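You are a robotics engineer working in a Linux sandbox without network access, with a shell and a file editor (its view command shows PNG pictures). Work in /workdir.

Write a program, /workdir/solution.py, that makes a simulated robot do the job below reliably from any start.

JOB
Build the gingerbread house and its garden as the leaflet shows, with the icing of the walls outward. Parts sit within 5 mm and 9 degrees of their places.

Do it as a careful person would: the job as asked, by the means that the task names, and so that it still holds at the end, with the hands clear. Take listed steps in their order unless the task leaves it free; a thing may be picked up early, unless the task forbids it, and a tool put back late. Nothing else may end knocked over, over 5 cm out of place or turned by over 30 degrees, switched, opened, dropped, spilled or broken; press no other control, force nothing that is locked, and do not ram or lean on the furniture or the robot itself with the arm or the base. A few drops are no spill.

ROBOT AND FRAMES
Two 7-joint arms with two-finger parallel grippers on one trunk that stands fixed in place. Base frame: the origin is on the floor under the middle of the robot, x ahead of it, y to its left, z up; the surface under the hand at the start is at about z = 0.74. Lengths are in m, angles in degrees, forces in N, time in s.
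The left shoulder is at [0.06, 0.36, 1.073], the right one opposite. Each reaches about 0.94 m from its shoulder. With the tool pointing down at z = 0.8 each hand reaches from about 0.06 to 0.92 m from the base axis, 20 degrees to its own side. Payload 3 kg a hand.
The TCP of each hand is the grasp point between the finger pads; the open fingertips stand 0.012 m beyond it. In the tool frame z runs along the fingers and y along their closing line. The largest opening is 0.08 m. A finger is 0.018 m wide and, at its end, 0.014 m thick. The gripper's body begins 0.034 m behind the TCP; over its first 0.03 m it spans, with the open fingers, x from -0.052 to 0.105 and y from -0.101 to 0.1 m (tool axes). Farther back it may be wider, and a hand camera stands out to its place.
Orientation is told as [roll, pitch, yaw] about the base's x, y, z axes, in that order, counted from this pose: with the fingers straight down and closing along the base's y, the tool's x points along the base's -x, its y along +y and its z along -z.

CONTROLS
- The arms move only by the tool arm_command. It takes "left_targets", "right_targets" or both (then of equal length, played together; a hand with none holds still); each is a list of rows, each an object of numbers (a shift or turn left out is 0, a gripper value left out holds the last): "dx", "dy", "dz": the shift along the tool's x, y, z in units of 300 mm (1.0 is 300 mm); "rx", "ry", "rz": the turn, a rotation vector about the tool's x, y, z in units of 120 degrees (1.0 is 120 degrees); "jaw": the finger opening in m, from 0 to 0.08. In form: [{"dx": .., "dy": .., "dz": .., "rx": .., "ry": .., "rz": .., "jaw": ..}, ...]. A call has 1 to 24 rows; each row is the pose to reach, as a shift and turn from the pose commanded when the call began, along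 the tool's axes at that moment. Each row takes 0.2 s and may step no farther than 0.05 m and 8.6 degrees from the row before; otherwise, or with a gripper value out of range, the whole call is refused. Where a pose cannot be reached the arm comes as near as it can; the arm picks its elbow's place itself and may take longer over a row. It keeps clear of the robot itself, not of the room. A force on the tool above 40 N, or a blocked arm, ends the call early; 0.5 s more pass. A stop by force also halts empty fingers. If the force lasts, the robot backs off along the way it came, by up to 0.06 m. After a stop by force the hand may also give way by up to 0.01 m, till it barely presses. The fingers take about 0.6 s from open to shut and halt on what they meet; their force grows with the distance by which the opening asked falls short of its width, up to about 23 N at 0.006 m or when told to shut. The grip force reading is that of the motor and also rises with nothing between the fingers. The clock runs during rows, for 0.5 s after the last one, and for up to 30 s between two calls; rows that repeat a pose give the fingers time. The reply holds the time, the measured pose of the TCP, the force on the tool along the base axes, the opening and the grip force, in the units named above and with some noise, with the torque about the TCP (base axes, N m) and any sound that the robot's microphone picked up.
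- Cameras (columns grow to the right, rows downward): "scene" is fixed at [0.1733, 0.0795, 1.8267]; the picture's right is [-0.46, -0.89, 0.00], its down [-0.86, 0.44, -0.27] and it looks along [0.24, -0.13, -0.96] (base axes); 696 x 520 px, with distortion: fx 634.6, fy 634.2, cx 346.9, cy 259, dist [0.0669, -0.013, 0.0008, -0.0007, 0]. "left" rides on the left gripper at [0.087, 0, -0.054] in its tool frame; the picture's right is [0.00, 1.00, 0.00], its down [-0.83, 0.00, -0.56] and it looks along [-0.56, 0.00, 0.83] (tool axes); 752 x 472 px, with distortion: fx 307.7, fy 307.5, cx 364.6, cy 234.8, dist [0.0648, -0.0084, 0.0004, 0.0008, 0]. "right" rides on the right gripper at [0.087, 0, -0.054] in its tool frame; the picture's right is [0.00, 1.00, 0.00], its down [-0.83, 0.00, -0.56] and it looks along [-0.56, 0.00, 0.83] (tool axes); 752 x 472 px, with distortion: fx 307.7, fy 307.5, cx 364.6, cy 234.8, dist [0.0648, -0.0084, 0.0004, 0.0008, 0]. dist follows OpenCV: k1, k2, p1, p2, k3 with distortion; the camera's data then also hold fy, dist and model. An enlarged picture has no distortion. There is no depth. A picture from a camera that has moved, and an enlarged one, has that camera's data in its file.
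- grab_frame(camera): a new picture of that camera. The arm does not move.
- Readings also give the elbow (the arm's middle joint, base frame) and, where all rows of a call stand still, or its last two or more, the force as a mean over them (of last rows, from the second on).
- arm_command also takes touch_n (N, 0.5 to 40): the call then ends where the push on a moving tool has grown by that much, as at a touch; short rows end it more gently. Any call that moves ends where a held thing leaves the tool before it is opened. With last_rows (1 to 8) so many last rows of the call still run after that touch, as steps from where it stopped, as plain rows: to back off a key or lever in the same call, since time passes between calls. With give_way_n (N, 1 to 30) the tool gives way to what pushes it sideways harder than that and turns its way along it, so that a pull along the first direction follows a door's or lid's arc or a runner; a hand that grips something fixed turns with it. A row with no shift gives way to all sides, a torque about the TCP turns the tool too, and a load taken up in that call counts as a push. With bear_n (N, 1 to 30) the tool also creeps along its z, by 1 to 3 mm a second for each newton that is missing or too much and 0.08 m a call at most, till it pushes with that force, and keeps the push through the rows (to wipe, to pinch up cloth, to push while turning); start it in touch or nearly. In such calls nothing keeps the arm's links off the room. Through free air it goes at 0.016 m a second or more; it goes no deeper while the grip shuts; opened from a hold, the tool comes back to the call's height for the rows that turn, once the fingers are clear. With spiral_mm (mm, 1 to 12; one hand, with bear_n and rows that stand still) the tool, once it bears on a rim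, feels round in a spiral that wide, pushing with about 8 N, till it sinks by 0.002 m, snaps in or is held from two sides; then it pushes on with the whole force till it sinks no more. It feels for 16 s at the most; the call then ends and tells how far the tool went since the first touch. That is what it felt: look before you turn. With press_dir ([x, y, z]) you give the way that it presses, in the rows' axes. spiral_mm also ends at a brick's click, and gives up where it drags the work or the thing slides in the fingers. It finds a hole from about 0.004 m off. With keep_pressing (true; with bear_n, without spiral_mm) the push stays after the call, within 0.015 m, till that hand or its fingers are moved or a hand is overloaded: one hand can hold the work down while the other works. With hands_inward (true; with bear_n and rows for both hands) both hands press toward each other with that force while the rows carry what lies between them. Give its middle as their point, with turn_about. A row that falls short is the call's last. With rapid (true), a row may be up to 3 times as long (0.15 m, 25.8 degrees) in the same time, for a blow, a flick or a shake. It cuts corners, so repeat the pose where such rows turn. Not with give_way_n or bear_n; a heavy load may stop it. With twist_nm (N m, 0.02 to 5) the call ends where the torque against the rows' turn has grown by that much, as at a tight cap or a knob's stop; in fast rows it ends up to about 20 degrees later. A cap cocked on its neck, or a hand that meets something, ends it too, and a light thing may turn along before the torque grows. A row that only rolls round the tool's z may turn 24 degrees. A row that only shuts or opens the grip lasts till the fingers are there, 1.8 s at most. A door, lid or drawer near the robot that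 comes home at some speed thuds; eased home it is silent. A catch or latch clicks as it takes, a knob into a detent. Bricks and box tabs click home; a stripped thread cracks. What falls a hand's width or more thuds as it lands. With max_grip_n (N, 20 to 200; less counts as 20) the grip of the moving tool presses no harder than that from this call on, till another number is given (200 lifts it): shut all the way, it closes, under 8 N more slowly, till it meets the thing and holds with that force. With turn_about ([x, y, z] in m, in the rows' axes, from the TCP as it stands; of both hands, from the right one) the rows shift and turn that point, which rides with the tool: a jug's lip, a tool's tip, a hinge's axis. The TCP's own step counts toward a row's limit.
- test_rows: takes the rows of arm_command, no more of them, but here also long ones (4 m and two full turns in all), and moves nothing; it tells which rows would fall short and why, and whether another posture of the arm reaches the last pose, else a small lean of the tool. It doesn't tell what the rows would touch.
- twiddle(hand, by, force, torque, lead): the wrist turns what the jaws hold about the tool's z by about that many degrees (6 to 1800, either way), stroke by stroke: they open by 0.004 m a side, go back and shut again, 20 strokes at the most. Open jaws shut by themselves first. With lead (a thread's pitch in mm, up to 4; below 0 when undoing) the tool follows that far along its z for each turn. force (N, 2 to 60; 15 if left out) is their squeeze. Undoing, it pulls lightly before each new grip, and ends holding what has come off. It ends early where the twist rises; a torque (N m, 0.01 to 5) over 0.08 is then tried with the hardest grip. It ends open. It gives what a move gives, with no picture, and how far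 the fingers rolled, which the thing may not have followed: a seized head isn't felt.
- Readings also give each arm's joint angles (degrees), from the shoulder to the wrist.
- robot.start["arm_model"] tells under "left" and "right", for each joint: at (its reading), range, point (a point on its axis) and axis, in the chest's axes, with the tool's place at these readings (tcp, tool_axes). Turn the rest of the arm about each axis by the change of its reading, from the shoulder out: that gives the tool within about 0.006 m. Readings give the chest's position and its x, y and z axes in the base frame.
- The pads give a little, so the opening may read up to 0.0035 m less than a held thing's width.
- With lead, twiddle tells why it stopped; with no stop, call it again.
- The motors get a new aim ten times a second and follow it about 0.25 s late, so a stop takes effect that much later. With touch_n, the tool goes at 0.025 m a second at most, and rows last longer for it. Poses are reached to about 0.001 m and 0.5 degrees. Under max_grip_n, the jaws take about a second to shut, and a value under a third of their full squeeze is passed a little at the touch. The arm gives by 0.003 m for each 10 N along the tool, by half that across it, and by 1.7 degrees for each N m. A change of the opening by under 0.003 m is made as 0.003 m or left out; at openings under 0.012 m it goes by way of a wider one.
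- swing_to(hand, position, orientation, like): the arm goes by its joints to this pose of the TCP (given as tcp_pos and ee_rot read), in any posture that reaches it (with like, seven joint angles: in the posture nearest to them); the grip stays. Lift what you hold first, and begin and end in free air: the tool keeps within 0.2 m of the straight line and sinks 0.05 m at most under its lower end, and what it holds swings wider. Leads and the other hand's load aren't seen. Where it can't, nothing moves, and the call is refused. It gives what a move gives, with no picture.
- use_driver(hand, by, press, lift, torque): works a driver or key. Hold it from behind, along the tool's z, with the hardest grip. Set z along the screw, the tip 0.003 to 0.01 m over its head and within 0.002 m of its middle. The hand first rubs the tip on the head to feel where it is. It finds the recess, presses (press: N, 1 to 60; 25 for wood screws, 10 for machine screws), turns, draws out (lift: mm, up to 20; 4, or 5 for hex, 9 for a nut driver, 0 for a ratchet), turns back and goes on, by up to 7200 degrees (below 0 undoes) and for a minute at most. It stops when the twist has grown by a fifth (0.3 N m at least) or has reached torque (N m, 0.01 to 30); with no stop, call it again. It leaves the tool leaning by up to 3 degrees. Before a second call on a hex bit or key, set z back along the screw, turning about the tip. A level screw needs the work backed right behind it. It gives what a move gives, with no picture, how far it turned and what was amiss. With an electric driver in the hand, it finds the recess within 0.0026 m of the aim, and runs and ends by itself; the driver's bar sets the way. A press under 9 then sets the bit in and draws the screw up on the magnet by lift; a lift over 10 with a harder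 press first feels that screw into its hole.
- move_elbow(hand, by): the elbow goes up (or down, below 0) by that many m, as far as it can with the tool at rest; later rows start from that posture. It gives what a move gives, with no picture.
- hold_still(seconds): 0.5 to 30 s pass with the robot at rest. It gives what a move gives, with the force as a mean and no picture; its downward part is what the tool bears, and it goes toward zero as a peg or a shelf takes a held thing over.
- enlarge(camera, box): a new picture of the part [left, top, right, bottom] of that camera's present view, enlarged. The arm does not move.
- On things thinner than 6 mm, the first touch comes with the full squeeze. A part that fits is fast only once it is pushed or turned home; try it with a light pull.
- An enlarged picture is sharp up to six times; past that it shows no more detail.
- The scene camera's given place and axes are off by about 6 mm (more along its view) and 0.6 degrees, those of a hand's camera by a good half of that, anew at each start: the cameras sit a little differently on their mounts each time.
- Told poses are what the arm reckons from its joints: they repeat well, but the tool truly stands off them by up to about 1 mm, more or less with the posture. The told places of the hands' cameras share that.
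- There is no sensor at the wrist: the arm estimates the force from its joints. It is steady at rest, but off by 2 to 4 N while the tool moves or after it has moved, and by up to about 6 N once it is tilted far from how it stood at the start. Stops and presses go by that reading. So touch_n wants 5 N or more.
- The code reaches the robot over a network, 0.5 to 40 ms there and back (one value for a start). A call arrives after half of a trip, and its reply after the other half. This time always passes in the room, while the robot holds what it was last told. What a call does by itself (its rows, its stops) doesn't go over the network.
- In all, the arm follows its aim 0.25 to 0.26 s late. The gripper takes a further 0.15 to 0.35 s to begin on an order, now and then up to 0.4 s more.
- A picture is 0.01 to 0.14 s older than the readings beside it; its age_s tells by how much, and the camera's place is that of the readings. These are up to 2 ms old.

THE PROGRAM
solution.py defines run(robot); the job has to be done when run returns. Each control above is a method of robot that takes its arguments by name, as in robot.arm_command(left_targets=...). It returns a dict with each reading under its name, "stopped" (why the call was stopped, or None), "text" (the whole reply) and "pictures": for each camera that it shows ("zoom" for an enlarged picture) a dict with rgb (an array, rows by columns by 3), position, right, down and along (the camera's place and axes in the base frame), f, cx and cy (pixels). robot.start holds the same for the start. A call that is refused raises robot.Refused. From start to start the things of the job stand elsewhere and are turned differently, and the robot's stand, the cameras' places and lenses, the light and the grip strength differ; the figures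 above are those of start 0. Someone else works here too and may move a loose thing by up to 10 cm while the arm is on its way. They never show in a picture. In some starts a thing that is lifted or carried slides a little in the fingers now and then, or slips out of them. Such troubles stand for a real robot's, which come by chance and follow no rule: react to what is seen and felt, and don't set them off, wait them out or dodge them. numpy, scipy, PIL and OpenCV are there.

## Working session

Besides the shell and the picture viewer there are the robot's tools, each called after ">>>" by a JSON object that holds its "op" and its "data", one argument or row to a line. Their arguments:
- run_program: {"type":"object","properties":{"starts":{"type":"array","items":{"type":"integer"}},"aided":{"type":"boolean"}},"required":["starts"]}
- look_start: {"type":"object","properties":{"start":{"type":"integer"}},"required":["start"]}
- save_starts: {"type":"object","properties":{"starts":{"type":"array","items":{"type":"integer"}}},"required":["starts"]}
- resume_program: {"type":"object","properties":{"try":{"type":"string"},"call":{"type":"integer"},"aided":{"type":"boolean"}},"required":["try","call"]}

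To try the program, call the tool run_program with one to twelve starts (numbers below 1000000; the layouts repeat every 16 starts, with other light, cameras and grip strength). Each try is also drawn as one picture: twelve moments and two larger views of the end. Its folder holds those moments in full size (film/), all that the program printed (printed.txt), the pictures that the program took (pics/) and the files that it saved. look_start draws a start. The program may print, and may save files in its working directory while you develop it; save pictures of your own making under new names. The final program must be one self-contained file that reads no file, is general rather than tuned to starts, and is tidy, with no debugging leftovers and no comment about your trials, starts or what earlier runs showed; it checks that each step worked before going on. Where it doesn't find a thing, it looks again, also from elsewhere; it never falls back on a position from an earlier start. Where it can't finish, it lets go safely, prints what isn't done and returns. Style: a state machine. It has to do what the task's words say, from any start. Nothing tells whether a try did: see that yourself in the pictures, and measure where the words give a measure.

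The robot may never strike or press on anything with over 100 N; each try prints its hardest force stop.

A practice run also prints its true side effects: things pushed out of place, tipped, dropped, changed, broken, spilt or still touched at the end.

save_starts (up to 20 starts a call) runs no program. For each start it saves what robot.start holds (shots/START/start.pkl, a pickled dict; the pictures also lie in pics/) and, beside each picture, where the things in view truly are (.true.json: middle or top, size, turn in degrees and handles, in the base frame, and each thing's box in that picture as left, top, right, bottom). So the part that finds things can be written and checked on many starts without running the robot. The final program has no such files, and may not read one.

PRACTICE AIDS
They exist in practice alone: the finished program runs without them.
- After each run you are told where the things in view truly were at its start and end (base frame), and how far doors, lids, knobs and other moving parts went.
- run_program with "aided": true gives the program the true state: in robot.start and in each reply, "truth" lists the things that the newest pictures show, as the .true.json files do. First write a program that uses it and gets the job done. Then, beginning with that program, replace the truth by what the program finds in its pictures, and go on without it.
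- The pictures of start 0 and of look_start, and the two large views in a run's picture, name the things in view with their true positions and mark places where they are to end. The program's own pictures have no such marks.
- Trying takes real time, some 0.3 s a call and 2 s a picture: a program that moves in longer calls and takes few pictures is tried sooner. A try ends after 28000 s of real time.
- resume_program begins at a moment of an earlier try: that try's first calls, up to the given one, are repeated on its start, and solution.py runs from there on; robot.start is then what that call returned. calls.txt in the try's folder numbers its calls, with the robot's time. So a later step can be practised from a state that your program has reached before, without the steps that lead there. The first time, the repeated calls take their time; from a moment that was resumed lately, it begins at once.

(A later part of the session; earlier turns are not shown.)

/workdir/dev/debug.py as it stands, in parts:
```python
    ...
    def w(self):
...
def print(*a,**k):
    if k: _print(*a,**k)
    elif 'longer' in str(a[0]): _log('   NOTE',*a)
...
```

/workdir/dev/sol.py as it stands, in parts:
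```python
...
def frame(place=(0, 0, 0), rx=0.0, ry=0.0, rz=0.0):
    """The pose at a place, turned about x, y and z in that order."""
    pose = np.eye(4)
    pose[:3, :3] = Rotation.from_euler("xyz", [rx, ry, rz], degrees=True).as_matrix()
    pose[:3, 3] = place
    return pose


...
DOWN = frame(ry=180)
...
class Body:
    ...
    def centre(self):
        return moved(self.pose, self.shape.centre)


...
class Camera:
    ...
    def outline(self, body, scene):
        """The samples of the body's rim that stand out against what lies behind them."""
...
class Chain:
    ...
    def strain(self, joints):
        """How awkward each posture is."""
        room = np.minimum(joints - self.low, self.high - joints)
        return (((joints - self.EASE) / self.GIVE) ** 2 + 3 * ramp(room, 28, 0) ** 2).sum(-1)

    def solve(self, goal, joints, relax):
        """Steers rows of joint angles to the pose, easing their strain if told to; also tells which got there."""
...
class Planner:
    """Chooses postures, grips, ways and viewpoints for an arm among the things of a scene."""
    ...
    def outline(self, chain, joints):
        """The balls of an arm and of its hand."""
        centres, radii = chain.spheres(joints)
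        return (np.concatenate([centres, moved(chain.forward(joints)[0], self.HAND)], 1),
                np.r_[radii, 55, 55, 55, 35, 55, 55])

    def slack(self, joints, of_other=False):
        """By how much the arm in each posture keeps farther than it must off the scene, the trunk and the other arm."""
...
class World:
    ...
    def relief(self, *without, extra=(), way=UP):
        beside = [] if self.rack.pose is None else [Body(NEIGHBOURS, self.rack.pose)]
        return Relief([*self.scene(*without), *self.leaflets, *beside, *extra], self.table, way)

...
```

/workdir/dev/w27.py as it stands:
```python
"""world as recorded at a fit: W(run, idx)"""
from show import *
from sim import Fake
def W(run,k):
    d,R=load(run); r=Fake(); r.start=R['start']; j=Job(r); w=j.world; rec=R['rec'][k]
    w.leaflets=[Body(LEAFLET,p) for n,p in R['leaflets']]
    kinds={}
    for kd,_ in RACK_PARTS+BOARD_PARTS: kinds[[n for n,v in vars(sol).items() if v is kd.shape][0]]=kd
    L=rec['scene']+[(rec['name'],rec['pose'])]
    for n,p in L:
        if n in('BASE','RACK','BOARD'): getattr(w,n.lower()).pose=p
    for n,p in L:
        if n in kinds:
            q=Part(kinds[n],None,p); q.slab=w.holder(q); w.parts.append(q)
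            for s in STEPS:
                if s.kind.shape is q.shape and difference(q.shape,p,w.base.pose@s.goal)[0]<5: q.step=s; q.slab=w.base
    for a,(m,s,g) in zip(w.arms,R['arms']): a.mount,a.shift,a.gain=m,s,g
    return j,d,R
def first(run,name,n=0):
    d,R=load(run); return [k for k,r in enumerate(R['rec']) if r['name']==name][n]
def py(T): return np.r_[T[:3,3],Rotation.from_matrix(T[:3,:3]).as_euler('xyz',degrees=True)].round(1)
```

```bash
cd /workdir; python dev/sum.py 043 | cut -c1-900
```

```text
== 043_start32
0@60: DRAG@67 drag(sugar stick [144.   0.] cost -8.7 way [0. 0.] tool [ 478.1 -177.2  770.9   -0.6    5.3 -178.1]) stop(DR74) stop(DR77) FLIPPED side wall l0.6  [0.6 0.6]s-0.3
1@115: l0.8 DROPPED back gable [596. 321. 783.] MEASURE@132[ 0.6 -0.7 -23.4 -0.4 -0.2 0.4]  [0.6 0.3]s0.5
5@254: r1.4 DROPPED roof panel [520. -75. 871.] [CARR: dropped on purpose] SEARCH@276 #216refi=0.02 #226refi=0.40 r5.7  [0.6 0.3]s0.3
6@319: DRAG@326 drag(sugar stick [37. 31.] cost -10.8 way [0. 0.] tool [ 575.5 -187.3  769.7   -0.3    0.7   97.7]) stop(DR333) #244refi=0.00 #245refi=0.00 DRAG@357 drag(sugar stick [25. 21.] cost -10.6 way [0. 0.] tool [ 600.7 -179.7  770.    -0.6    0.4  134.1]) stop(DR364) r4.5  [0.7 0.2]s0.0
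7@407: l1.0 DROPPED lower tree half [519.  16. 913.] [CARR: dropped on purpose] SEARCH@427 #286fit_=0.00 #287fit_=0.00 #288fit_=0.01 l3.3  [1. 2.1]s-0.2
8@461: r4.7 chance relay MEASURE@500[ 0.7 0.2 -0.2 0.1 0.1 0.1]  [1.2 1.3]s-0.1
10@559: l2.4 DROPPED upper tree half [585. 192. 813.] [CARR: dropped on purpose] SEARCH@576 #383fit_=0.01 #384fit_=0.00 #385fit_=0.01 l2.5 MEASURE@606[-1.4 -0. -0.2 -0.3 0.2 1.4]  [1.5 1.4]s-0.3
16@875: r3.4 DROPPED green gumdrop [ 476. -402.  783.] SEARCH@896 #606fit_=0.00 r3.4  [0.7 0. ]s0.2
17@936: r5.4 DROPPED red gumdrop [383. -39. 842.] [CARR: dropped on purpose] SEARCH@960 r6.0 [SEAT: has turned in the fingers] MEASURE@1002[-0.7 -0. 1.4 0.4 2.7 -0.4]  [0.8 0.3]s0.4
19@1058: l6.2 stop(SE1075) stop(SE1076) [SEAT: was held up 4 mm over its place] MEASURE@1080[-0.1 -0.1 0.7 0.4 1.4 -0.5]  [0.6 1.9]s-0.2
END calls 1129 cpu 332
== 043_start33
3@137: l1.5 DROPPED side wall [445. 378. 782.] MEASURE@153[ 0.2 -1.5 -3.6 0.1 -0.1 -1.1] stop(AL167) [ALIG: the left hand was held up] MEASURE@173[ 1. -1.3 -23.8 -0.3 -0.6 -0.3]  [0.8 0.9]s0.1
4@207: r1.3 DROPPED roof panel [ 520. -216.  783.] SEARCH@228 r1.3  [0.5 0.7]s0.9
5@264: r1.7 DROPPED roof panel [468.   0. 885.] [CARR: dropped on purpose] SEARCH@286 r6.2 detour(red gumdrop)
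6@336: r5.5 detour(lollipop) r5.5  [0.5 0.3]s0.1
11@503: l7.6 detour(lollipop in hole) stop(PI519 arm_command row 6 (left hand): the arm was blocked (forearm on something outside); the com) [PICK: the left hand was held up] r3.3 detour(lollipop) r5.8 MEASURE@568[-0. -0.4 -0. -0.3 0.2 0.1] [VERI: does not sit in its place] l2.3 MEASURE@632[0.6 0.1 0.6 0. 0.3 0.2] stop(SE650) [VERI: does not sit in its place] l3.5 MEASURE@694[ 0.7 0. 0.3 0.3 0.9 -0.1] stop(SE715) [VERI: does not sit in its place] l2.2 MEASURE@756[ 0.8 0.1 -0.3 0. 0.5 -0.1] stop(SE774) [VERI: does not sit in its place]
13@857: r3.7 DROPPED candy cane [ 366. -328.  782.] SEARCH@882 #601fit_=0.00 #602fit_=0.09 #603fit_=0.07 #604fit_=0.00 #605fit_=0.09 #606fit_=0.07 [SEAR: not found] SEARCH@893 #616fit_=0.00 #617fit_=0.03 #618fit_=0.06 SEARCH@924 #630fit_=0.00 #631fit_=0.03 #632fit_=0.00 #634refi=0.46 SEARCH@949 #642fit_=0.05 #643fit_=0.00 #644fit_=0.11 #646refi=0.38 SEARCH@972 #656fit_=0.00 #657fit_=0.00 #658fit_=0.05 #659fit_=0.00 #660fit_=0.00 #661fit_=0.05 [SEAR: not found] SEARCH@983 #665fit_=0.00 #666fit_=0.00 #667fit_=0.00 #668fit_=0.00 #669fit_=0.00 #670fit_=0.00 [SEAR: not found] SEARCH@992 #676fit_=0.00 #677fit_=0.00 #678fit_=0.00 #679fit_=0.00 #680fit_=0.00 #681fit_=0.00 [SEAR: not found] SEARCH@1002 #685fit_=0.00 #686fit_=0.00 #687fit_=0.00 #688fit_=0.00 #689fit_=0.00 #690fit_=0.00 [SEAR: not found] SEARCH@1012 #694fit_=0.00 #695fit_=0.00 #696fit_=0.00 #697fit_=0.00 #698fit_=0.00 #699fit_=0.00
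14@1033: r9.1 detour(red gumdrop) r6.2 DROPPED red gumdrop [ 476. -185.  855.] [CARR: dropped on purpose] SEARCH@1084 #723fit_=0.00 #724fit_=0.00 r6.3 detour(red gumdrop) l5.3 detour(red gumdrop) MEASURE@1142[ 0.1 -0. 2.6 1.3 -1.2 -0.2] l6.8  [0.3 0.3]s0.5
15@1206: r6.6 DROPPED green gumdrop [ 378. -197.  811.] [CARR: dropped on purpose] SEARCH@1229 #773fit_=0.00 #774fit_=0.00 r8.2  [0.7 0. ]s-0.7
16@1268: l12.4 detour(green gumdrop) DROPPED green gumdrop [ 389. -206.  828.] [CARR: dropped on purpose] SEARCH@1296 #794fit_=0.00 r11.2 detour(green gumdrop) r4.4  [0.4 0.2]s0.5
17@1365: r9.4 detour(red gumdrop) r3.7  [0.6 0.1]s0.5
18@1424: l3.0 DROPPED fence [363. 202. 866.] [CARR: dropped on purpose] SEARCH@1442 #845fit_=0.00 #846fit_=0.14 #847fit_=0.32 r3.9 chance detour(fence) l4.8 REF1492 REF1492 REF1492 REF1492 REF1492 REF1492 REF1494 REF1494 REF1494 REF1494 REF1494 REF1494 REF1495 REF1495 REF1495 REF1495 REF1495 REF1495 REF1496 REF1496 REF1496 REF1496 REF1496 REF1496 [CARR: no free way for the left arm] REF1496 REF1496 REF1496 REF1496 REF1496 REF1496 REF1496 REF1496 REF1496 REF1496 REF1496 REF1496 REF1497 REF1497 REF1497 REF1497 REF1497 REF1497 REF1498 REF1498 REF1498 REF1498 REF1498 REF1498 [CARR: no free way for the left arm] REF1498 REF1498 REF1498 REF1498 REF1498 REF1498 REF1498 REF1498 REF1498 REF1498 REF1498 REF1498 REF1499 REF1499 REF1499 REF1499 REF1499 REF1499 REF1500 REF1500 REF1500 REF1500 REF1500 REF1500 [CARR: no free way for the left arm] MEASURE@1503[-0.2 0.2 -0.2 0.5 -1. 0.2] SEARCH@1530 #884
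19@1568: #908refi=0.09 SEARCH@1586 #913fit_=0.00 #914fit_=0.00 #915fit_=0.02 #916fit_=0.00 #917fit_=0.00 #918fit_=0.02 [SEAR: not found] SEARCH@1597 #923fit_=0.00 #924fit_=0.00 #925fit_=0.01 #926fit_=0.00 #927fit_=0.00 #928fit_=0.01 [SEAR: not found] SEARCH@1614 #930fit_=0.00 #931fit_=0.00 #932fit_=0.17 l9.8 relay MEASURE@1660[ 0.3 0.3 -0.1 0.6 0.2 -0.1] stop(SE1679) stop(SE1680) [SEAT: was held up 7 mm over its place] MEASURE@1684[ 0.7 0.1 0.3 0.2 0.3 -0.1]  [0.5 0.9]s-0.3
END calls 1720 cpu 509
== 043_start34
0@60: l0.6 DROPPED front gable [610. 175. 817.] [CARR: dropped on purpose] SEARCH@75 l2.1  [0.5 1. ]s0.9
1@108: l0.9 MEASURE@124[ -0.6 -0. -10.9 -0.1 0.9 0.9]  [0.5 0.4]s0.2
2@153: l0.8 stop(CA163 arm_command row 2 (left hand): the held thing left the tool; the commanded pose is now the) [CARR: the left hand was held up] SEARCH@167 l1.3  [0.6 0.8]s0.5
4@234: r1.2 DROPPED roof panel [604. -73. 906.] [CARR: dropped on purpose] SEARCH@258 l2.4 stop(SE292) stop(SE293) [SEAT: was held up 4 mm over its place] MEASURE@297[ 0.5 0.1 -4.2 0.1 -0.5 3.7]  [0.6 0.4]s0.5
7@378: r0.9 DROPPED lower tree half [591. -23. 905.] [CARR: dropped on purpose] SEARCH@395 #274fit_=0.01 #275fit_=0.00 #276fit_=0.04 cpu45.3 r2.7 chance detour(lower tree half) r2.5  [3.5 2.3]s-0.3
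8@469: #304refi=0.42 SEARCH@484 #317fit_=0.00 #318fit_=0.00 #319fit_=0.04 r7.8 relay MEASURE@527[-0.6 -0. 0.8 0. -0.5 0.2]  [0.7 1.9]s-0.6
11@611: r3.9 detour(lollipop) r5.6 MEASURE@663[-0.1 0.4 0.2 0.4 0.8 -0.2]  [2.4 5.3]s0.2
12@694: r2.2 DROPPED candy cane [ 469. -426.  783.] SEARCH@718 r2.3 MEASURE@748[-4.7 -0.6 2.5 -0.4 5.3 0.8]  [1.4 2.2]s-0.7
15@863: r2.9 detour(green gumdrop) DROPPED green gumdrop [ 533. -251.  800.] [CARR: dropped on purpose] SEARCH@886 #581fit_=0.00 #582fit_=0.00 r10.9 detour(green gumdrop) r7.2 detour(green gumdrop) r6.6  [1.4 0.1]s0.5
16@979: r4.2 detour(green gumdrop) r3.1  [1. 0.]s0.8
17@1033: r6.4 DROPPED red gumdrop [ 562. -234.  793.] [CARR: dropped on purpose] SEARCH@1058 #634fit_=0.00 r5.6 detour(red gumdrop) cpu28.2 r4.6 detour(red gumdrop) r3.9  [0.3 0.1]s-0.3
18@1147: l2.8 [CARR: the right hand was held up] MEASURE@1162[-0.4 0.4 -0.4 1.1 1.3 -0.1]  [0.9 0.9]s0.7
19@1194: l4.8 DROPPED fence [476.  37. 821.] [CARR: dropped on purpose] SEARCH@1212 #716fit_=0.01 #717fit_=0.03
END calls 1259 cpu 414
== 043_start35
5@194: r1.4 DROPPED roof panel [518. -54. 877.] [CARR: dropped on purpose] SEARCH@216 [SEAR: not found] SEARCH@226 [SEAR: not found] SEARCH@243 [SEAR: not found] SEARCH@253 [SEAR: not found] SEARCH@264 [SEAR: not found] SEARCH@275 [SEAR: not found] SEARCH@285 [SEAR: not found] SEARCH@297 [SEAR: not found] SKIPPED
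END calls 308 cpu 94
== 043_start36
6@224: r5.3 DROPPED sugar stick [ 479. -177.  850.] SOUND 242 ['heard: thud'] [CARR: dropped on purpose] SEARCH@246 r5.1  [0.8 0.4]s0.9
8@309: l2.3 DROPPED lower tree half [419. 352. 856.] [CARR: dropped on purpose] SEARCH@327 #227fit_=0.00 #228fit_=0.00 #229fit_=0.00 l6.2 relay MEASURE@372[ 0.1 0.5 -1.1 0.7 -0.5 0.3]  [0.9 0.3]s-0.7
9@406: l2.2 DROPPED upper tree half [567. 203. 853.] [CARR: dropped on purpose] SEARCH@424 #282fit_=0.00 #283fit_=0.00 #284fit_=0.03 l2.4 MEASURE@453[ 1.9 -0.6 -0.3 -0.8 -0.6 -0. ] MEASURE@466[ 3.2 -0.1 0. 0.1 -0.8 0.8]  [1.2 1.4]s0.5
10@502: l5.1 chance relay MEASURE@535[0.5 0.7 1.1 0.8 0.3 1. ]  [1.4 0.9]s0.4
12@624: r3.2 DROPPED candy cane [394. -38. 836.] [CARR: dropped on purpose] SEARCH@647 #449fit_=0.08 #450fit_=0.06 #451fit_=0.35 r7.9 detour(candy cane) r3.8 MEASURE@710[-0.5 0.4 -0.4 0.2 1.1 -0.7] stop(SE731)  [1.7 3.1]s-0.2
13@743: l4.9 detour(green gumdrop) r4.7 detour(candy cane) r4.7 detour(candy cane) r4.7 detour(candy cane) r4.8 detour(candy cane) r4.8 detour(candy cane) r4.8 detour(candy cane) [PLAN: no grip would bring the candy cane to a free place] [PLAN: no grip would bring the candy cane to a free place] [PLAN: no grip would bring the candy cane to a free place] [PLAN: no grip would bring the candy cane to a free place] [PLAN: no grip would bring the candy cane to a free place] [PLAN: no grip would bring the candy cane to a free place] [PLAN: no grip would bring the candy cane to a free place] [PLAN: no grip would bring the candy cane to a free place] [PLAN: no grip would bring the candy cane to a free place] SKIPPED
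15@1044: r6.5 DROPPED green gumdrop [476. -44. 906.] SOUND 1063 ['heard: thud'] [CARR: dropped on purpose] SEARCH@1067 #577fit_=0.00 #578fit_=0.00 DRAG@1087 drag(green gumdrop [-86. -72.] cost -10.9 way [-0.5 -0.6] tool [ 456.2  -29.7  793.9   22.4   48.5 -108.9]) stop(DR1098) #585refi=0.00 #588fit_=0.00 #589fit_=0.00 r10.6 chance lean detour(green gumdrop) l7.3  [0.9 0.1]s0.0
16@1174: r7.9 detour(green gumdrop) MEASURE@1198[-0.2 -0.2 0.5 0.2 -1.1 0.1] MEASURE@1214[ 0.1 -0.2 0.1 -0. -2.4 -0.3] r3.9 DROPPED green gumdrop [ 487. -191.  852.] [CARR: dropped on purpose] SEARCH@1258 #658fit_=0.00 r4.3  [0.7 0.1]s0.4
18@1329: r2.4 stop(SE1347) stop(SE1348) [SEAT: was held up 7 mm over its place] MEASURE@1352[ 2. 0.2 1.6 0.3 -2.9 0.3]  [0.9 1.4]s0.1
END calls 1408 cpu 441
== 043_start37
1@81: l5.0 detour(sugar stick) l0.8  [0.3 0.8]s0.1
2@137: l1.2 DROPPED side wall [408.  59. 906.] [CARR: dropped on purpose] SEARCH@153 #125fit_=0.00 #126fit_=0.13 #127fit_=0.03 DRAG@170 drag(side wall [-24.  42.] cost -9.6 way [0. 0.] tool [330.9  71.7 787.2   4.8  24.9 119.2]) stop(DR180) stop(DR182) DRAG@206 drag(side wall [-24.  42.] cost -10.0 way [0. 0.] tool [333.1  72.9 788.1  18.9   3.5 104.9]) stop(DR216) stop(DR218) r6.5 detour(lollipop) l3.1  [1. 0.6]s-0.0
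3@295: DRAG@307 drag(side wall [-24.  42.] cost -10.2 way [0. 0.] tool [332.6  72.8 787.8  18.9   3.5 104.9]) stop(DR318) stop(DR320) FLIPPED side wall FLIPPED side wall DRAG@344 drag(side wall [-24.  42.] cost -9.9 way [0. 0.] tool [363.8  78.1 785.3  -1.6   8.3  83.5]) stop(DR354) stop(DR356) FLIPPED side wall FLIPPED side wall DRAG@380 drag(side wall [-24.  42.] cost -9.8 way [0. 0.] tool [328.3  76.9 787.4   4.8  24.9 119.2]) stop(DR390) stop(DR392) DRAG@416 drag(side wall [ 1. 32.] cost -9.7 way [0. 0.] tool [327.9  95.7 789.1 -22.5   6.9 -47.7]) stop(DR423) stop(DR425) FLIPPED side wall FLIPPED side wall DRAG@448 drag(side wall [-6. 32.] cost -9.4 way [0. 0.] tool [349.1  95.3 785.    0.5 -12.8 -72.5]) stop(DR456) stop(DR458) FLIPPED side wall FLIPPED side wall DRAG@480 drag(side wall [-37.  31.] cost -9.2 way [0. 0.] tool [335.  103.7 788.  -15.2  11.5 174.9]) stop(DR487) #237refi
END calls 608 cpu 395
== 043_start38
0@60: l0.5 DROPPED front gable [602. 233. 783.] MEASURE@75[0. 0. 0. 0. 0. 0.] MEASURE@90[0. 0. 0. 0. 0. 0.] stop(SE106) [SEAT: the left hand was held up] MEASURE@110[0. 0. 0. 0. 0. 0.] stop(SE126) [SEAT: the left hand was held up] MEASURE@130[ -1.3 0.6 -20.9 0.3 1.7 -0.6] stop(SE147)  [0.7 0.6]s2.7
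1@167: l0.8 DROPPED back gable [679. 178. 850.] [CARR: dropped on purpose] SEARCH@184 #198fit_=0.00 #199fit_=0.20 #200fit_=0.00 #201fit_=0.20 [SEAR: not found] SEARCH@194 #206fit_=0.38 #215fit_=0.00 #216fit_=0.00 l1.6 stop(PI227 arm_command row 3 (left hand): the held thing left the tool; the commanded pose is now the) MEASURE@233[ 0.7 -0.5 0.3 -0.4 -0.7 0.4]  [1.3 2. ]s0.2
5@352: r1.4 DROPPED roof panel [ 664. -314.  826.] [CARR: dropped on purpose] SEARCH@374 r1.6  [0.4 0.8]s0.6
10@530: l2.2 DROPPED upper tree half [600. 344. 804.] [CARR: dropped on purpose] SEARCH@545 #433fit_=0.00 #434fit_=0.22 #435fit_=0.02 DRAG@562 drag(upper tree half [ 37. -31.] cost -10.3 way [0. 0.] tool [638.6 357.5 782.1   0.5   0.6 -71.6]) stop(DR569) #440refi=0.08 #443fit_=0.01 #444fit_=0.00 #445fit_=0.03 l10.7 relay MEASURE@617[ 0.9 -0.6 0.6 -0.5 2.9 -1.5]  [1. 0.8]s0.1
13@757: r1.7 DROPPED candy cane [ 487. -226.  824.] [CARR: dropped on purpose] SEARCH@781 #584fit_=0.00 #585fit_=0.00 #586fit_=0.02 r13.5 detour(candy cane in hole) MEASURE@814[-0. -1. 0.2 -1.2 0.1 0.3] r2.1 MEASURE@862[-1.7 0.5 0.3 0.2 2.2 -0.4]  [1.4 2.3]s-0.3
14@891: r7.5 DROPPED red gumdrop [ 583. -129.  861.] [CARR: dropped on purpose] SEARCH@918 #660fit_=0.00 #661fit_=0.00 r7.7 detour(red gumdrop) MEASURE@950[ 0. -0.1 1.2 -0.9 1.3 0.3] l7.2  [1.4 0.1]s-0.4
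END calls 1179 cpu 343
== 043_start39
0@60: r15.5 chance detour(red gumdrop) l0.7 DROPPED front gable [469. -79. 822.] [CARR: dropped on purpose] SEARCH@102 #94fit_=0.01 #95fit_=0.01 l3.1 MEASURE@135[ 0.8 -0.2 -0.1 -0.1 0.4 0.1]  [1.2 0.6]s-0.4
1@166: l1.4 DROPPED back gable [548. 205. 853.] [CARR: dropped on purpose] SEARCH@189 l2.3 stop(PI207 arm_command row 3 (left hand): the held thing left the tool; the commanded pose is now the)  [0.4 0.7]s0.5
3@269: l1.1 DROPPED side wall [501. -53. 888.] [CARR: dropped on purpose] SEARCH@285 #218fit_=0.00 #219fit_=0.00 #220fit_=0.03 l3.2 MEASURE@323[ 0.9 -0.2 0.5 -0.1 -0.7 0.2]  [0.8 0.7]s-0.8
6@415: r5.1 detour(lollipop) r5.4  [0.6 0.7]s0.4
11@583: r6.0 #394appr=0.49 MEASURE@606[-0.1 -0.2 -0.4 0.3 -0.5 -0.2] stop(SE625)  [2. 2.3]s-0.0
12@637: r3.3 DROPPED candy cane [428. -80. 911.] SOUND 660 ['heard: thud'] [CARR: dropped on purpose] SEARCH@664 #447fit_=0.00 #448fit_=0.14 #449fit_=0.05 DRAG@682 drag(candy cane [ -72. -125.] cost -0.4 way [-0.8  0.2] tool [425.4 -77.2 805.9  18.9 -51.3 -33.5]) #452appr=0.34 DRAG@700 drag(candy cane [ -72. -125.] cost -3.5 way [0.  0.8] tool [426.4 -60.9 803.   -0.5  16.2 159.6]) #458refi=0.08 #460refi=0.00 #464fit_=0.00 #465fit_=0.33 #466fit_=0.00 #469fit_=0.00 #470fit_=0.00 DRAG@739 drag(candy cane [ 4. 48.] cost 6.3 way [0. 0.] tool [463.  -23.2 790.1 -27.6  -9.    2.2]) stop(DR747) #477fit_=0.49 #478refi=0.44 #479refi=0.44 #483fit_=0.00 #484fit_=0.06 #485fit_=0.01 DRAG@770 drag(candy cane [-0. 16.] cost 2.7 way [0. 0.] tool [464.4  -0.3 789.7  21.1   0.1 172.6]) stop(DR781) stop(DR783) #492fit_=0.38 DRAG@805 drag(candy cane [ 8. 14.] cost 3.0 way [0. 0.] tool [461.    5.9 789.3  21
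13@922: DRAG@930 [DRAG: no grip would do for the candy cane] DRAG@937 [DRAG: no grip would do for the candy cane] DRAG@943 [DRAG: no grip would do for the candy cane] DRAG@950 [DRAG: no grip would do for the candy cane] DRAG@956 [DRAG: no grip would do for the candy cane] DRAG@963 [DRAG: no grip would do for the candy cane] DRAG@969 [DRAG: no grip would do for the candy cane] DRAG@976 [DRAG: no grip would do for the candy cane] DRAG@982 [DRAG: no grip would do for the candy cane] SKIPPED
14@982: r5.5 DROPPED red gumdrop [ 542. -311.  869.] SOUND 1002 ['heard: thud'] [CARR: dropped on purpose] SEARCH@1006 #563fit_=0.00 #564fit_=0.00 l5.9  [0.5 0. ]s-0.6
15@1049: r8.0 detour(green gumdrop) r5.6  [0.8 0.3]s-0.3
16@1116: cpu50.7 r9.5  [0.8 0.1]s0.1
END calls 1233 cpu 640
== 043_start40
0@62: l0.7 DROPPED front gable [640. 257. 850.] [CARR: dropped on purpose] SEARCH@78 #70fit_=0.14 #78fit_=0.11 #79fit_=0.00 #80fit_=0.15 #81fit_=0.00 #82fit_=0.00 #83fit_=0.11 #84fit_=0.00 #85fit_=0.15 #86fit_=0.00 #87fit_=0.00 [SEAR: not found] SEARCH@88 #106fit_=0.17 #107fit_=0.00 #108fit_=0.32 #109fit_=0.00 #110fit_=0.00 #111fit_=0.17 #112fit_=0.00 #113fit_=0.32 #114fit_=0.00 #115fit_=0.00 [SEAR: not found] SEARCH@105 #125fit_=0.08 #126fit_=0.00 #127fit_=0.40 #128fit_=0.01 #129fit_=0.00 #130fit_=0.08 #131fit_=0.00 #132fit_=0.40 #133fit_=0.01 #134fit_=0.00 [SEAR: not found] SEARCH@115 #142fit_=0.10 #143fit_=0.00 #144fit_=0.10 #145fit_=0.00 #146fit_=0.00 #147fit_=0.10 #148fit_=0.00 #149fit_=0.10 #150fit_=0.00 #151fit_=0.00 [SEAR: not found] SEARCH@125 #170fit_=0.27 #171fit_=0.00 #172fit_=0.28 #173fit_=0.00 #174fit_=0.00 #175fit_=0.27 #176fit_=0.00 #177fit_=0.28 #178fit_=0.00 #179fit_=0.
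END calls 167 cpu 130
== 043_start41
0@61: l0.9 DROPPED front gable [442. -14. 823.] [CARR: dropped on purpose] SEARCH@77 #80fit_=0.00 #81fit_=0.04 l0.7 MEASURE@112[ 0.4 -0. -1.5 -0.4 -0.6 -0.3]  [1. 0.8]s-0.0
3@194: l1.5 DROPPED side wall [432. 107. 884.] [CARR: dropped on purpose] SEARCH@211 #185fit_=0.00 #186fit_=0.00 #187fit_=0.00 FLIPPED side wall cpu36.0 DRAG@233 [DRAG: no grip would do for the side wall] cpu34.1 DRAG@244 [DRAG: no grip would do for the side wall] cpu37.1 DRAG@254 [DRAG: no grip would do for the side wall] cpu36.0 DRAG@264 [DRAG: no grip would do for the side wall] cpu35.0 DRAG@274 [DRAG: no grip would do for the side wall] cpu33.3 DRAG@284 [DRAG: no grip would do for the side wall] cpu34.2 DRAG@294 [DRAG: no grip would do for the side wall] cpu35.2 DRAG@304 [DRAG: no grip would do for the side wall] SKIPPED
END calls 309 cpu 423
== 043_start42
0@60: r2.0 detour(lollipop) DROPPED lollipop [ 533. -119.  799.] SEARCH@95 #83fit_=0.02 #84fit_=0.00 #86fit_=0.00 #87fit_=0.00 DRAG@113 drag(lollipop [112.   0.] cost -11.1 way [0. 0.] tool [ 552.6 -138.1  783.7   -1.6    2.5   24.6]) stop(DR121) #94fit_=0.47 #98refi=0.00 #101fit_=0.03 #102fit_=0.01 l0.6  [0.8 0.5]s0.3
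1@170: l0.8 DROPPED back gable [622. 274. 851.] [CARR: dropped on purpose] SEARCH@188 #137fit_=0.03 #138fit_=0.01 #139fit_=0.03 #140fit_=0.01 [SEAR: not found] SEARCH@197 #159fit_=0.02 #160fit_=0.00 FLIPPED back gable SEARCH@229 #175fit_=0.00 #176fit_=0.00 #178refi=0.36 SEARCH@255 #191fit_=0.03 #192fit_=0.00 FLIPPED back gable DRAG@271 drag(back gable [49. 41.] cost -6.7 way [0. 0.] tool [678.1 300.3 773.4  -6.6   7.3 -33.7]) stop(DR278) #197refi=0.04 #202fit_=0.01 #203fit_=0.03 DRAG@301 drag(back gable [49. 41.] cost -9.5 way [0. 0.] tool [684.2 333.5 774.8   0.9   0.1 -22. ]) stop(DR308) #208refi=0.03 #209refi=0.03 #214fit_=0.00 #215fit_=0.03 FLIPPED back gable DRAG@331 drag(back gable [37. 31.] cost -9.2 way [0. 0.] tool [708.2 347.2 771.4  -0.3   1.4 -40.7]) stop(DR338) #220refi=0.03 #224fit_=0.00 #225fit_=0.04 FLIPPED back gable [PLAN: no grip would bring the back gable to a free pl
END calls 383 cpu 206
== 043_start43
0@60: l1.1 stop(SE76) stop(SE77) [SEAT: was held up 8 mm over its place] MEASURE@81[-1. -0.1 -1.1 0.1 0.3 0.1]  [0.7 0.4]s-0.6
9@339: l2.2 DROPPED upper tree half [634. 133. 818.] [CARR: dropped on purpose] SEARCH@355 #267fit_=0.05 #268fit_=0.02 #269fit_=0.00 l2.2 MEASURE@384[-0.4 -0.2 -0.6 0.1 -0.1 -1.5]  [1. 1.2]s0.3
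11@442: r4.1 detour(lollipop) DROPPED lollipop [ 395. -196.  840.] SOUND 462 ['heard: thud'] [CARR: dropped on purpose] SEARCH@466 #346fit_=0.02 #347fit_=0.00 r4.1 detour(lollipop) r5.6 MEASURE@520[ 0.2 0.6 -0.4 0.6 -0.2 0.6]  [1.8 3.7]s0.2
12@549: r1.8 DROPPED candy cane [ 590. -263.  851.] [CARR: dropped on purpose] SEARCH@574 #404fit_=0.00 #405fit_=0.05 #406fit_=0.00 r2.8 MEASURE@606[ 1.7 -1.2 -0.3 -1.3 0.3 0.2] stop(SE626)  [1.8 2.4]s1.0
13@638: r5.0 detour(candy cane) r4.6 detour(candy cane) r4.6 detour(candy cane) DROPPED candy cane [ 605. -290.  788.] SEARCH@706 #473fit_=0.00 #474fit_=0.00 #475fit_=0.00 r4.6 detour(candy cane) r4.6 detour(candy cane) r4.6 detour(candy cane) r4.6 detour(candy cane) r4.6 detour(candy cane) [PLAN: no grip would bring the candy cane to a free place] [PLAN: no grip would bring the candy cane to a free place] [PLAN: no grip would bring the candy cane to a free place] [PLAN: no grip would bring the candy cane to a free place] [PLAN: no grip would bring the candy cane to a free place] [PLAN: no grip would bring the candy cane to a free place] [PLAN: no grip would bring the candy cane to a free place] [PLAN: no grip would bring the candy cane to a free place] SKIPPED
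14@919: r6.4 DROPPED red gumdrop [ 604. -165.  879.] [CARR: dropped on purpose] SEARCH@943 #527fit_=0.00 #528fit_=0.00 r5.0 detour(red gumdrop) MEASURE@971[ 4.6 0.9 -2.5 -0.3 -16. -1.7] stop(AL985) [ALIG: the right hand was held up] [CARR: cannot be set down with this grip] MEASURE@991[ 1.4 0.3 -2.7 -7.7 -5.4 -6.5] SEARCH@1011 r6.9 #564appr=0.00 #565refi=0.00 SEARCH@1046 #577fit_=0.00 #578fit_=0.00 r6.7  [0.4 0. ]s-0.1
15@1092: r3.6 detour(green gumdrop) r8.0 detour(green gumdrop) DROPPED green gumdrop [ 565. -490.  806.] [CARR: dropped on purpose] SEARCH@1142 #605fit_=0.00 #606fit_=0.00 r10.2 detour(green gumdrop) MEASURE@1175[ 0.1 -0.2 0.5 -0.3 -1.2 0.6] r6.8  [0.5 0.1]s0.5
16@1227: r14.0 detour(green gumdrop) r2.8  [1. 0.1]s0.3
17@1283: r10.3 detour(red gumdrop) r3.3  [0.7 0.1]s-0.0
19@1368: r5.0 DROPPED fence [435. 278. 818.] [CARR: dropped on purpose] SEARCH@1385 #710fit_=0.00 l7.1 stop(SE1414)  [1.2 0.8]s1.7
END calls 1424 cpu 459
```

```bash
cd /workdir && ls runs/043_start33 runs/043_start33/film | head -30; awk '/^11 CHOOSE/{f=1} f{print} /^12 /{exit}' runs/043_start33/log.txt | grep -v "anchor\|follow\|rival\|has_turned" | cut -c1-250 | head -60; grep -n "STOP" runs/043_start33/log.txt | cut -c1-260
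```

```text
runs/043_start33:
calls.txt
film
film.png
log.txt
pics
printed.txt
rec.pkl
solution.py

runs/043_start33/film:
00_0s.png
01_50s.png
02_160s.png
03_255s.png
04_495s.png
05_758s.png
06_1039s.png
07_1282s.png
08_1753s.png
09_2155s.png
10_2796s.png
11_2955s.png
11 CHOOSE call 503 clock 847
11 STUDY call 503 clock 847
   #343 refine LOLLIPOP v[507, 510] q=0.98/0.97 s145 d=[-0.4  0.5 -0.1 -0.2 -0.7 -0.1]
11 PLAN call 510 clock 859
   cpu 6.2
   lollipop left cost 7.6 w 29.3 hold [ -0.  -11.7   2.5  -0.  -50.   90. ] gap 7 tool [ 539.9 -197.2  774.9   -0.2   39.8  132.6]
   NOTE detour(lollipop in hole)
11 PICK call 510 clock 859
   #344 approach LOLLIPOP v[517] q=0.97/0.97 s68 d=[ 0.1  0.5  0.8 -0.  -0.1  0. ]
   STOP 519 arm_command row 6 (left hand): the arm was blocked (forearm on something outside); the commanded pose is now the measured one [array([ 0.3, -1.1, -0.1]), array([-1.3,  1.4,  0.9])]
   SETBACK the left hand was held up
11 RECOVER call 519 clock 888
11 CHOOSE call 522 clock 891
11 STUDY call 522 clock 891
   #345 refine LOLLIPOP v[528, 531] q=0.98/0.98 s145 d=[ 0.   0.2 -0.   0.  -0.1  0. ]
11 PLAN call 531 clock 908
   cpu 5.8
   lollipop right cost 3.3 w 29.3 hold [ -0.  -11.7   2.5  90.  -90.    0. ] gap 7 tool [ 539.9 -197.2  775.1   -0.1   -0.2  132.7]
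   NOTE detour(lollipop)
11 PICK call 531 clock 908
   #346 approach LOLLIPOP v[535] q=0.98/0.98 s75 d=[-0.1  0.3  0.2 -0.1  0.   0. ]
   opening 27.7 squeeze 8 width 29.3
11 CARRY call 539 clock 926
   cost 0.7 gap 7 drop 0.8 height 12 tool [ 546.  -364.6  774.4   -0.     0.    -1.5]
11 ALIGN call 541 clock 932
11 SEAT call 543 clock 932
11 RELEASE call 545 clock 935
11 CHOOSE call 548 clock 939
11 STUDY call 548 clock 939
   #351 refine LOLLIPOP v[551, 555] q=0.96/1.00 s136 d=[  -0.3   -0.5    1.8    0.7   -0.4 -179.9]
11 PLAN call 555 clock 949
   lollipop right cost 5.8 w 29.3 hold [ 0.  11.7  1.   0.  50.  90. ] gap 7 tool [ 546.3 -364.3  774.9   -0.1  -40.3  179. ]
11 PICK call 555 clock 949
   #352 approach LOLLIPOP v[559] q=0.65/0.65 s35 d=[ 0.2 -0.2  0.1  0.   0.  -0. ]
   opening 27.4 squeeze 11 width 29.3
11 CARRY call 563 clock 963
   cost 1.8 gap 7 drop 0 height 46 tool [401.2 156.4 805.    0.   50.  174.1]
11 ALIGN call 566 clock 975
11 MEASURE call 568 clock 976
   #364 measure LOLLIPOP v[582, 577, 571] q=0.86/1.00 s132 d=[-0.  -0.4 -0.  -0.3  0.2  0.1]
   #365 measure LOLLIPOP v[582, 577, 571] q=0.86/1.00 s132 d=[ 0.  -0.4  6.6 -0.3  0.2  0.1]
   #366 measure LOLLIPOP v[582, 577, 571] q=0.79/1.00 s118 d=[ -0.    1.1   6.5 -30.6  -2.    0.6]
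   #367 measure LOLLIPOP v[582, 577, 571] q=0.86/1.00 s132 d=[ -0.   -0.2   3.6 -17.2   0.2   0.1]
   #368 measure LOLLIPOP v[582, 577, 571] q=0.87/1.00 s133 d=[-0.   0.4 -3.5 16.7  0.2  0.1]
   #369 measure LOLLIPOP v[582, 577, 571] q=0.76/0.98 s109 d=[-0.2  1.5 -6.4 28.9  4.8  1.6]
   held [-0.  -0.4 -0.  -0.3  0.2  0.1]
11 ALIGN call 582 clock 1006
11 ALIGN call 586 clock 1010
11 SEAT call 588 clock 1011
11 RELEASE call 594 clock 1018
11 VERIFY call 598 clock 1024
   #395 judge LOLLIPOP v[602, 600] q=0.21/0.06 s14 d=[ 0.1  2.6  1.1 -2.9  0.2  0.3]
   #396 judge LOLLIPOP v[602, 600] q=0.74/0.61 s48 d=[ 0.   7.6  0.9 -9.5 -0.  -0.1]
   #399 judge LOLLIPOP v[612, 609, 600] q=0.11/0.00 s11 d=[-0.8  2.   1.1 -2.2 -0.8 -0.3]
   #400 judge LOLLIPOP v[612, 609, 600] q=0.80/0.60 s74 d=[ -0.2   7.6   0.3 -10.3  -0.3   0.4]
   SETBACK the part does not sit in its place
11 RECOVER call 612 clock 1044
11 CHOOSE call 612 clock 1044
11 STUDY call 612 clock 1044
   #401 fit_part LOLLIPOP v[615, 619] q=0.96/0.91 s57 d=[ 0.4  0.2 -1.   1.3  0.5 -0.3]
206:   STOP 167 arm_command row 24 (left hand): the force on the tool changed by as much as was asked; the commanded pose now lies on the row's line, as far along as the tool got [array([-1.4, -0.2,  1.4]), array([0.3, 1.8, 2.3])]
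582:   STOP 519 arm_command row 6 (left hand): the arm was blocked (forearm on something outside); the commanded pose is now the measured one [array([ 0.3, -1.1, -0.1]), array([-1.3,  1.4,  0.9])]
721:   STOP 650 arm_command row 13 (left hand): the force on the tool changed by as much as was asked; the commanded pose now lies on the row's line, as far along as the tool got [array([ 0.3, -1.7, -0.3]), array([0.5, 0.9, 1.7])]
790:   STOP 715 arm_command row 13 (left hand): the force on the tool changed by as much as was asked; the commanded pose now lies on the row's line, as far along as the tool got [array([ 0. , -2.1,  0.6]), array([-0.6,  1.7,  2.4])]
859:   STOP 774 arm_command row 13 (left hand): the force on the tool changed by as much as was asked; the commanded pose now lies on the row's line, as far along as the tool got [array([ 0.7, -1.7,  0.1]), array([1.7, 1.9, 1.9])]
1778:   STOP 1679 arm_command row 7 (right hand): the force on the tool changed by as much as was asked; the commanded pose now lies on the row's line, as far along as the tool got [array([ 0.4, -2.6, -2.3]), array([-0.8,  1.9,  1.7])]
1779:   STOP 1680 arm_command row 6 (right hand): the force on the tool changed by as much as was asked; the commanded pose now lies on the row's line, as far along as the tool got [array([ 0.5, -2.6, -2.3]), array([-0.8,  1.1,  2. ])]
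```

View /workdir/runs/043_start33/film.png

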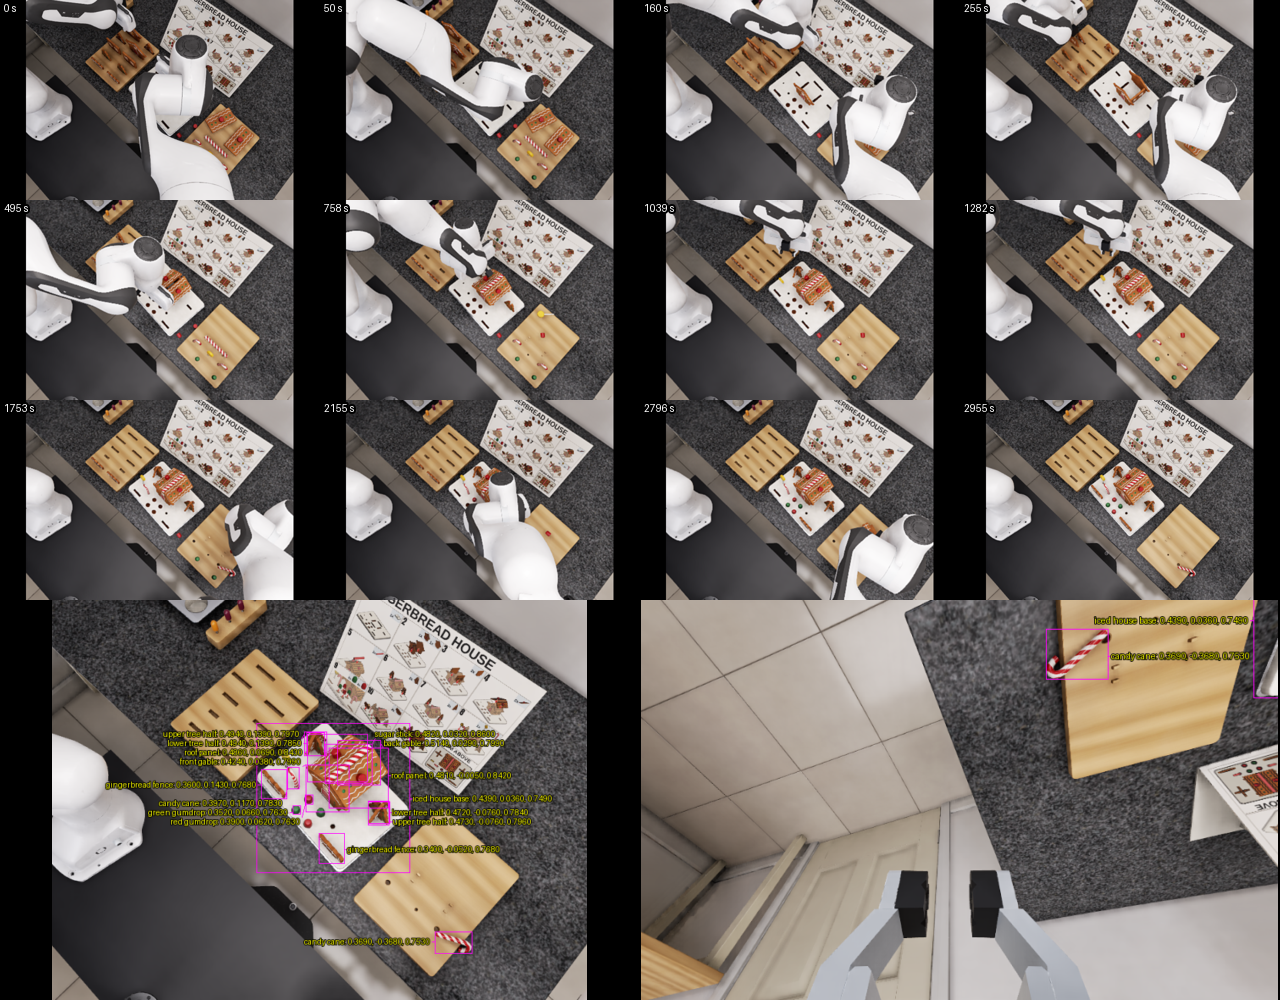

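```bash
cd /workdir && sed -n 512,523p runs/043_start33/calls.txt | cut -c1-330; sed -n 1,72p dev/src/50_arm.py; ls runs/043_start33/pics | grep -E "^5[12]"
```

```text
512 871.1 s swing_to
513 873.4 s swing_to
514 876.2 s swing_to
515 881.9 s arm_command
516 882.9 s hold_still
517 882.9 s enlarge
518 885.1 s arm_command
519 887.6 s arm_command
520 888.7 s arm_command
521 890.0 s arm_command
522 891.3 s arm_command
523 893.0 s arm_command


# ----------------------------------------------------------------------------------------- arms

class Setback(Exception):
    """A step did not go as planned."""


class Chain:
    """The joints of an arm: where they put the tool, and which of their angles put it at a pose."""

    EASE = np.array([0, 10, 0, 110, 0, 65, -45.0])
    GIVE = np.array([100, 80, 80, 80, 110, 90, 170.0])
    SEEDS = np.array([(q3 / -2, 15, q3, 110, q5, 65, q7) for q3, q5 in ((0, 0), (50, -70), (-50, 70), (30, 70), (-30, -70))
                      for q7 in (-160, -45, 70)])

    def __init__(self, model, chest):
        self.zero = np.array(model["at"])
        self.low, self.high = np.array(model["range"]).T
        self.axes = unit(np.array(model["axis"])) @ chest[:3, :3].T
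        self.points = moved(chest, 1000 * np.array(model["point"]))
        self.tool = chest @ told_pose(model["tcp"], model["tool_axes"])
        self.crosses = np.cross(np.eye(3), self.axes[:, None])

    def forward(self, joints):
        """The tool's poses, and the points and axes of the joints, for rows of joint angles."""
        turns = np.radians(joints - self.zero)[..., None, None]
        turns = np.eye(3) + np.sin(turns) * self.crosses + (1 - np.cos(turns)) * (self.crosses @ self.crosses)
        pose, points, axes = np.tile(np.eye(4), (len(joints), 1, 1)), [], []
        for k in range(7):
            points.append(pose[:, :3, :3] @ self.points[k] + pose[:, :3, 3])
            axes.append(pose[:, :3, :3] @ self.axes[k])
            pose[:, :3, :3] = pose[:, :3, :3] @ turns[:, k]
            pose[:, :3, 3] = points[k] - pose[:, :3, :3] @ self.points[k]
        return pose @ self.tool, np.stack(points, 1), np.stack(axes, 1)

    def strain(self, joints):
        """How awkward each posture is."""
        room = np.minimum(joints - self.low, self.high - joints)
        return (((joints - self.EASE) / self.GIVE) ** 2 + 3 * ramp(room, 28, 0) ** 2).sum(-1)

    def solve(self, goal, joints, relax):
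        """Steers rows of joint angles to the pose, easing their strain if told to; also tells which got there."""
        for left in range(30 if relax else 10, -1, -1):
            pose, points, axes = self.forward(joints)
            slopes = np.concatenate([np.cross(axes, pose[:, None, :3, 3] - points) / 300, axes], 2)
            miss = np.c_[(goal[:3, 3] - pose[:, :3, 3]) / 300,
                         Rotation.from_matrix(goal[:3, :3] @ pose[:, :3, :3].transpose(0, 2, 1)).as_rotvec()]
            square = slopes.transpose(0, 2, 1) @ slopes
            drift = np.zeros_like(joints)
            if relax and left > 4:
                nudge = np.eye(7) * 0.5
                drift = np.clip(6 * (self.strain(joints[:, None] - nudge) - self.strain(joints[:, None] + nudge)), -0.2, 0.2)
            step = np.linalg.solve(square + 0.002 * np.eye(6), miss[..., None] - slopes.transpose(0, 2, 1) @ drift[..., None])
            step = np.degrees((slopes @ step)[..., 0] + drift)
            joints = np.clip(joints + step / np.maximum(np.abs(step).max(1, keepdims=True) / 25, 1), self.low + 3, self.high - 3)
        return joints, (norm(miss) < 0.004) & (np.linalg.eigvalsh(square)[:, 0] > 0.07 ** 2)

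    def follow(self, joints, goal):
        """The posture that an arm would come to on a straight way to the goal, or None."""
        joints, reached = self.solve(goal, joints[None], False)
        return joints[0] if reached[0] else None

    def spheres(self, joints):
        """Balls that hold the arm from the elbow to the flange, as centres for each posture, and radii."""
        pose, points, _ = self.forward(joints)
        elbow, wrist = points[:, 3], points[:, 4]
        centres = [elbow + share * (wrist - elbow) for share in (0, 0.25, 0.5, 0.75, 1)]
        centres = np.concatenate([np.stack(centres, 1), moved(pose, [(0, 0, -215), (0, 0, -150)])], 1)
        return centres, np.array([95, 95, 80, 75, 72, 62, 60.0])


511_left.json
511_left.png
515_left.json
515_left.png
520_left.json
520_left.png
525_left.json
525_left.png
```

```bash
cd /workdir/dev && cat ../runs/043_start33/pics/515_left.json | head -c 600; cat > t45.py <<'E'
from w27 import *
j,d,R=W('043_start33',343); w=j.world; p=w.parts[-1]; s=j.strategy
tool=frame((539.9,-197.2,774.9),-0.2,39.8,132.6)@DOWN
pl=Planner(w.arms[0],w.relief(p))
J,ok=pl.chain.solve(tool,pl.chain.SEEDS,True)
for q in J[ok]:
    c,r=pl.outline(pl.chain,q[None]); 
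    print(q.round(),pl.slack(q[None]).round(),round(pl.chain.strain(q),1),'wrist',c[0,4].round(),'elbow',c[0,0].round())
print([ (q.kind.name,q.centre.round()) for q in w.parts if q.step])
E
python t45.py; ls ../runs/043_start33/pics | wc -l
```

```text
{"position": [0.5594, -0.0846, 0.9272], "right": [-0.0985, -0.9951, 0.0002], "down": [-0.8231, 0.0815, 0.562], "along": [-0.5593, 0.0551, -0.8272], "f": 307.7, "cx": 364.6, "cy": 234.8, "fy": 307.5, "dist": [0.0648, -0.0084, 0.0004, 0.0008, 0], "model": "radial", "age_s": 0.05}[  55.   54.  -10.  101.  -20.  -16. -154.] [[-41.   0.   0.]] 2.3 wrist [436. -29. 883.] elbow [ 246.  120. 1193.]
[ 60.  57.  -4.  83. 108.  -5.  83.] [[0. 0. 0.]] 3.0 wrist [ 392. -166.  941.] elbow [ 217.   94. 1179.]
[ 36.  61.  30.  87.  73. -23.  95.] [[0. 0. 0.]] 4.2 wrist [ 382. -156.  929.] elbow [ 288.  145. 1164.]
[  27.   57.   19.   87. -108.    7.  -89.] [[0. 0. 0.]] 2.0 wrist [515. -41. 935.] elbow [ 321.  196. 1181.]
[  27.   57.   19.   87. -108.    7.  -89.] [[0. 0. 0.]] 2.0 wrist [515. -41. 935.] elbow [ 322.  197. 1181.]
[ 36.  61.  30.  87.  73. -23.  95.] [[0. 0. 0.]] 4.2 wrist [ 382. -156.  929.] elbow [ 288.  145. 1164.]
[ 60.  57.  -4.  83. 108.  -5.  83.] [[0. 0. 0.]] 3.0 wrist [ 392. -166.  941.] elbow [ 217.   94. 1179.]
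[ 60.  57.  -4.  83. 108.  -5.  83.] [[0. 0. 0.]] 3.0 wrist [ 392. -166.  941.] elbow [ 217.   94. 1179.]
[  54.   54.   -8.  102.  -12.  -16. -162.] [[-28.   0.   0.]] 2.3 wrist [425. -35. 880.] elbow [ 247.  121. 1194.]
[ 60.  57.  -3.  83. 108.  -5.  82.] [[0. 0. 0.]] 3.0 wrist [ 392. -166.  942.] elbow [ 219.   95. 1178.]
[ 60.  57.  -4.  83. 108.  -5.  83.] [[0. 0. 0.]] 3.0 wrist [ 392. -166.  941.] elbow [ 217.   94. 1179.]
[  57.   55.  -15.   99.  -34.  -16. -138.] [[-28.   0.   0.]] 2.4 wrist [459. -23. 892.] elbow [ 244.  117. 1190.]
[  29.   56.   17.   87. -108.    5.  -88.] [[0. 0. 0.]] 2.0 wrist [516. -42. 936.] elbow [ 317.  191. 1182.]
[ 36.  61.  30.  87.  73. -23.  95.] [[0. 0. 0.]] 4.2 wrist [ 382. -156.  929.] elbow [ 288.  145. 1164.]
[('back gable', array([423.,  37., 800.])), ('back gable', array([514.,  28., 799.])), ('upper tree half', array([471., -75., 798.])), ('upper tree half', array([495., 139., 799.])), ('side wall', array([464.,  -9., 782.])), ('side wall', array([473.,  74., 782.])), ('lower tree half', array([471., -76., 785.])), ('lower tree half', array([493., 139., 785.])), ('roof panel', array([467.,  -3., 844.])), ('roof panel', array([473.,  70., 844.])), ('sugar stick', array([468.,  33., 862.]))]
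716
```

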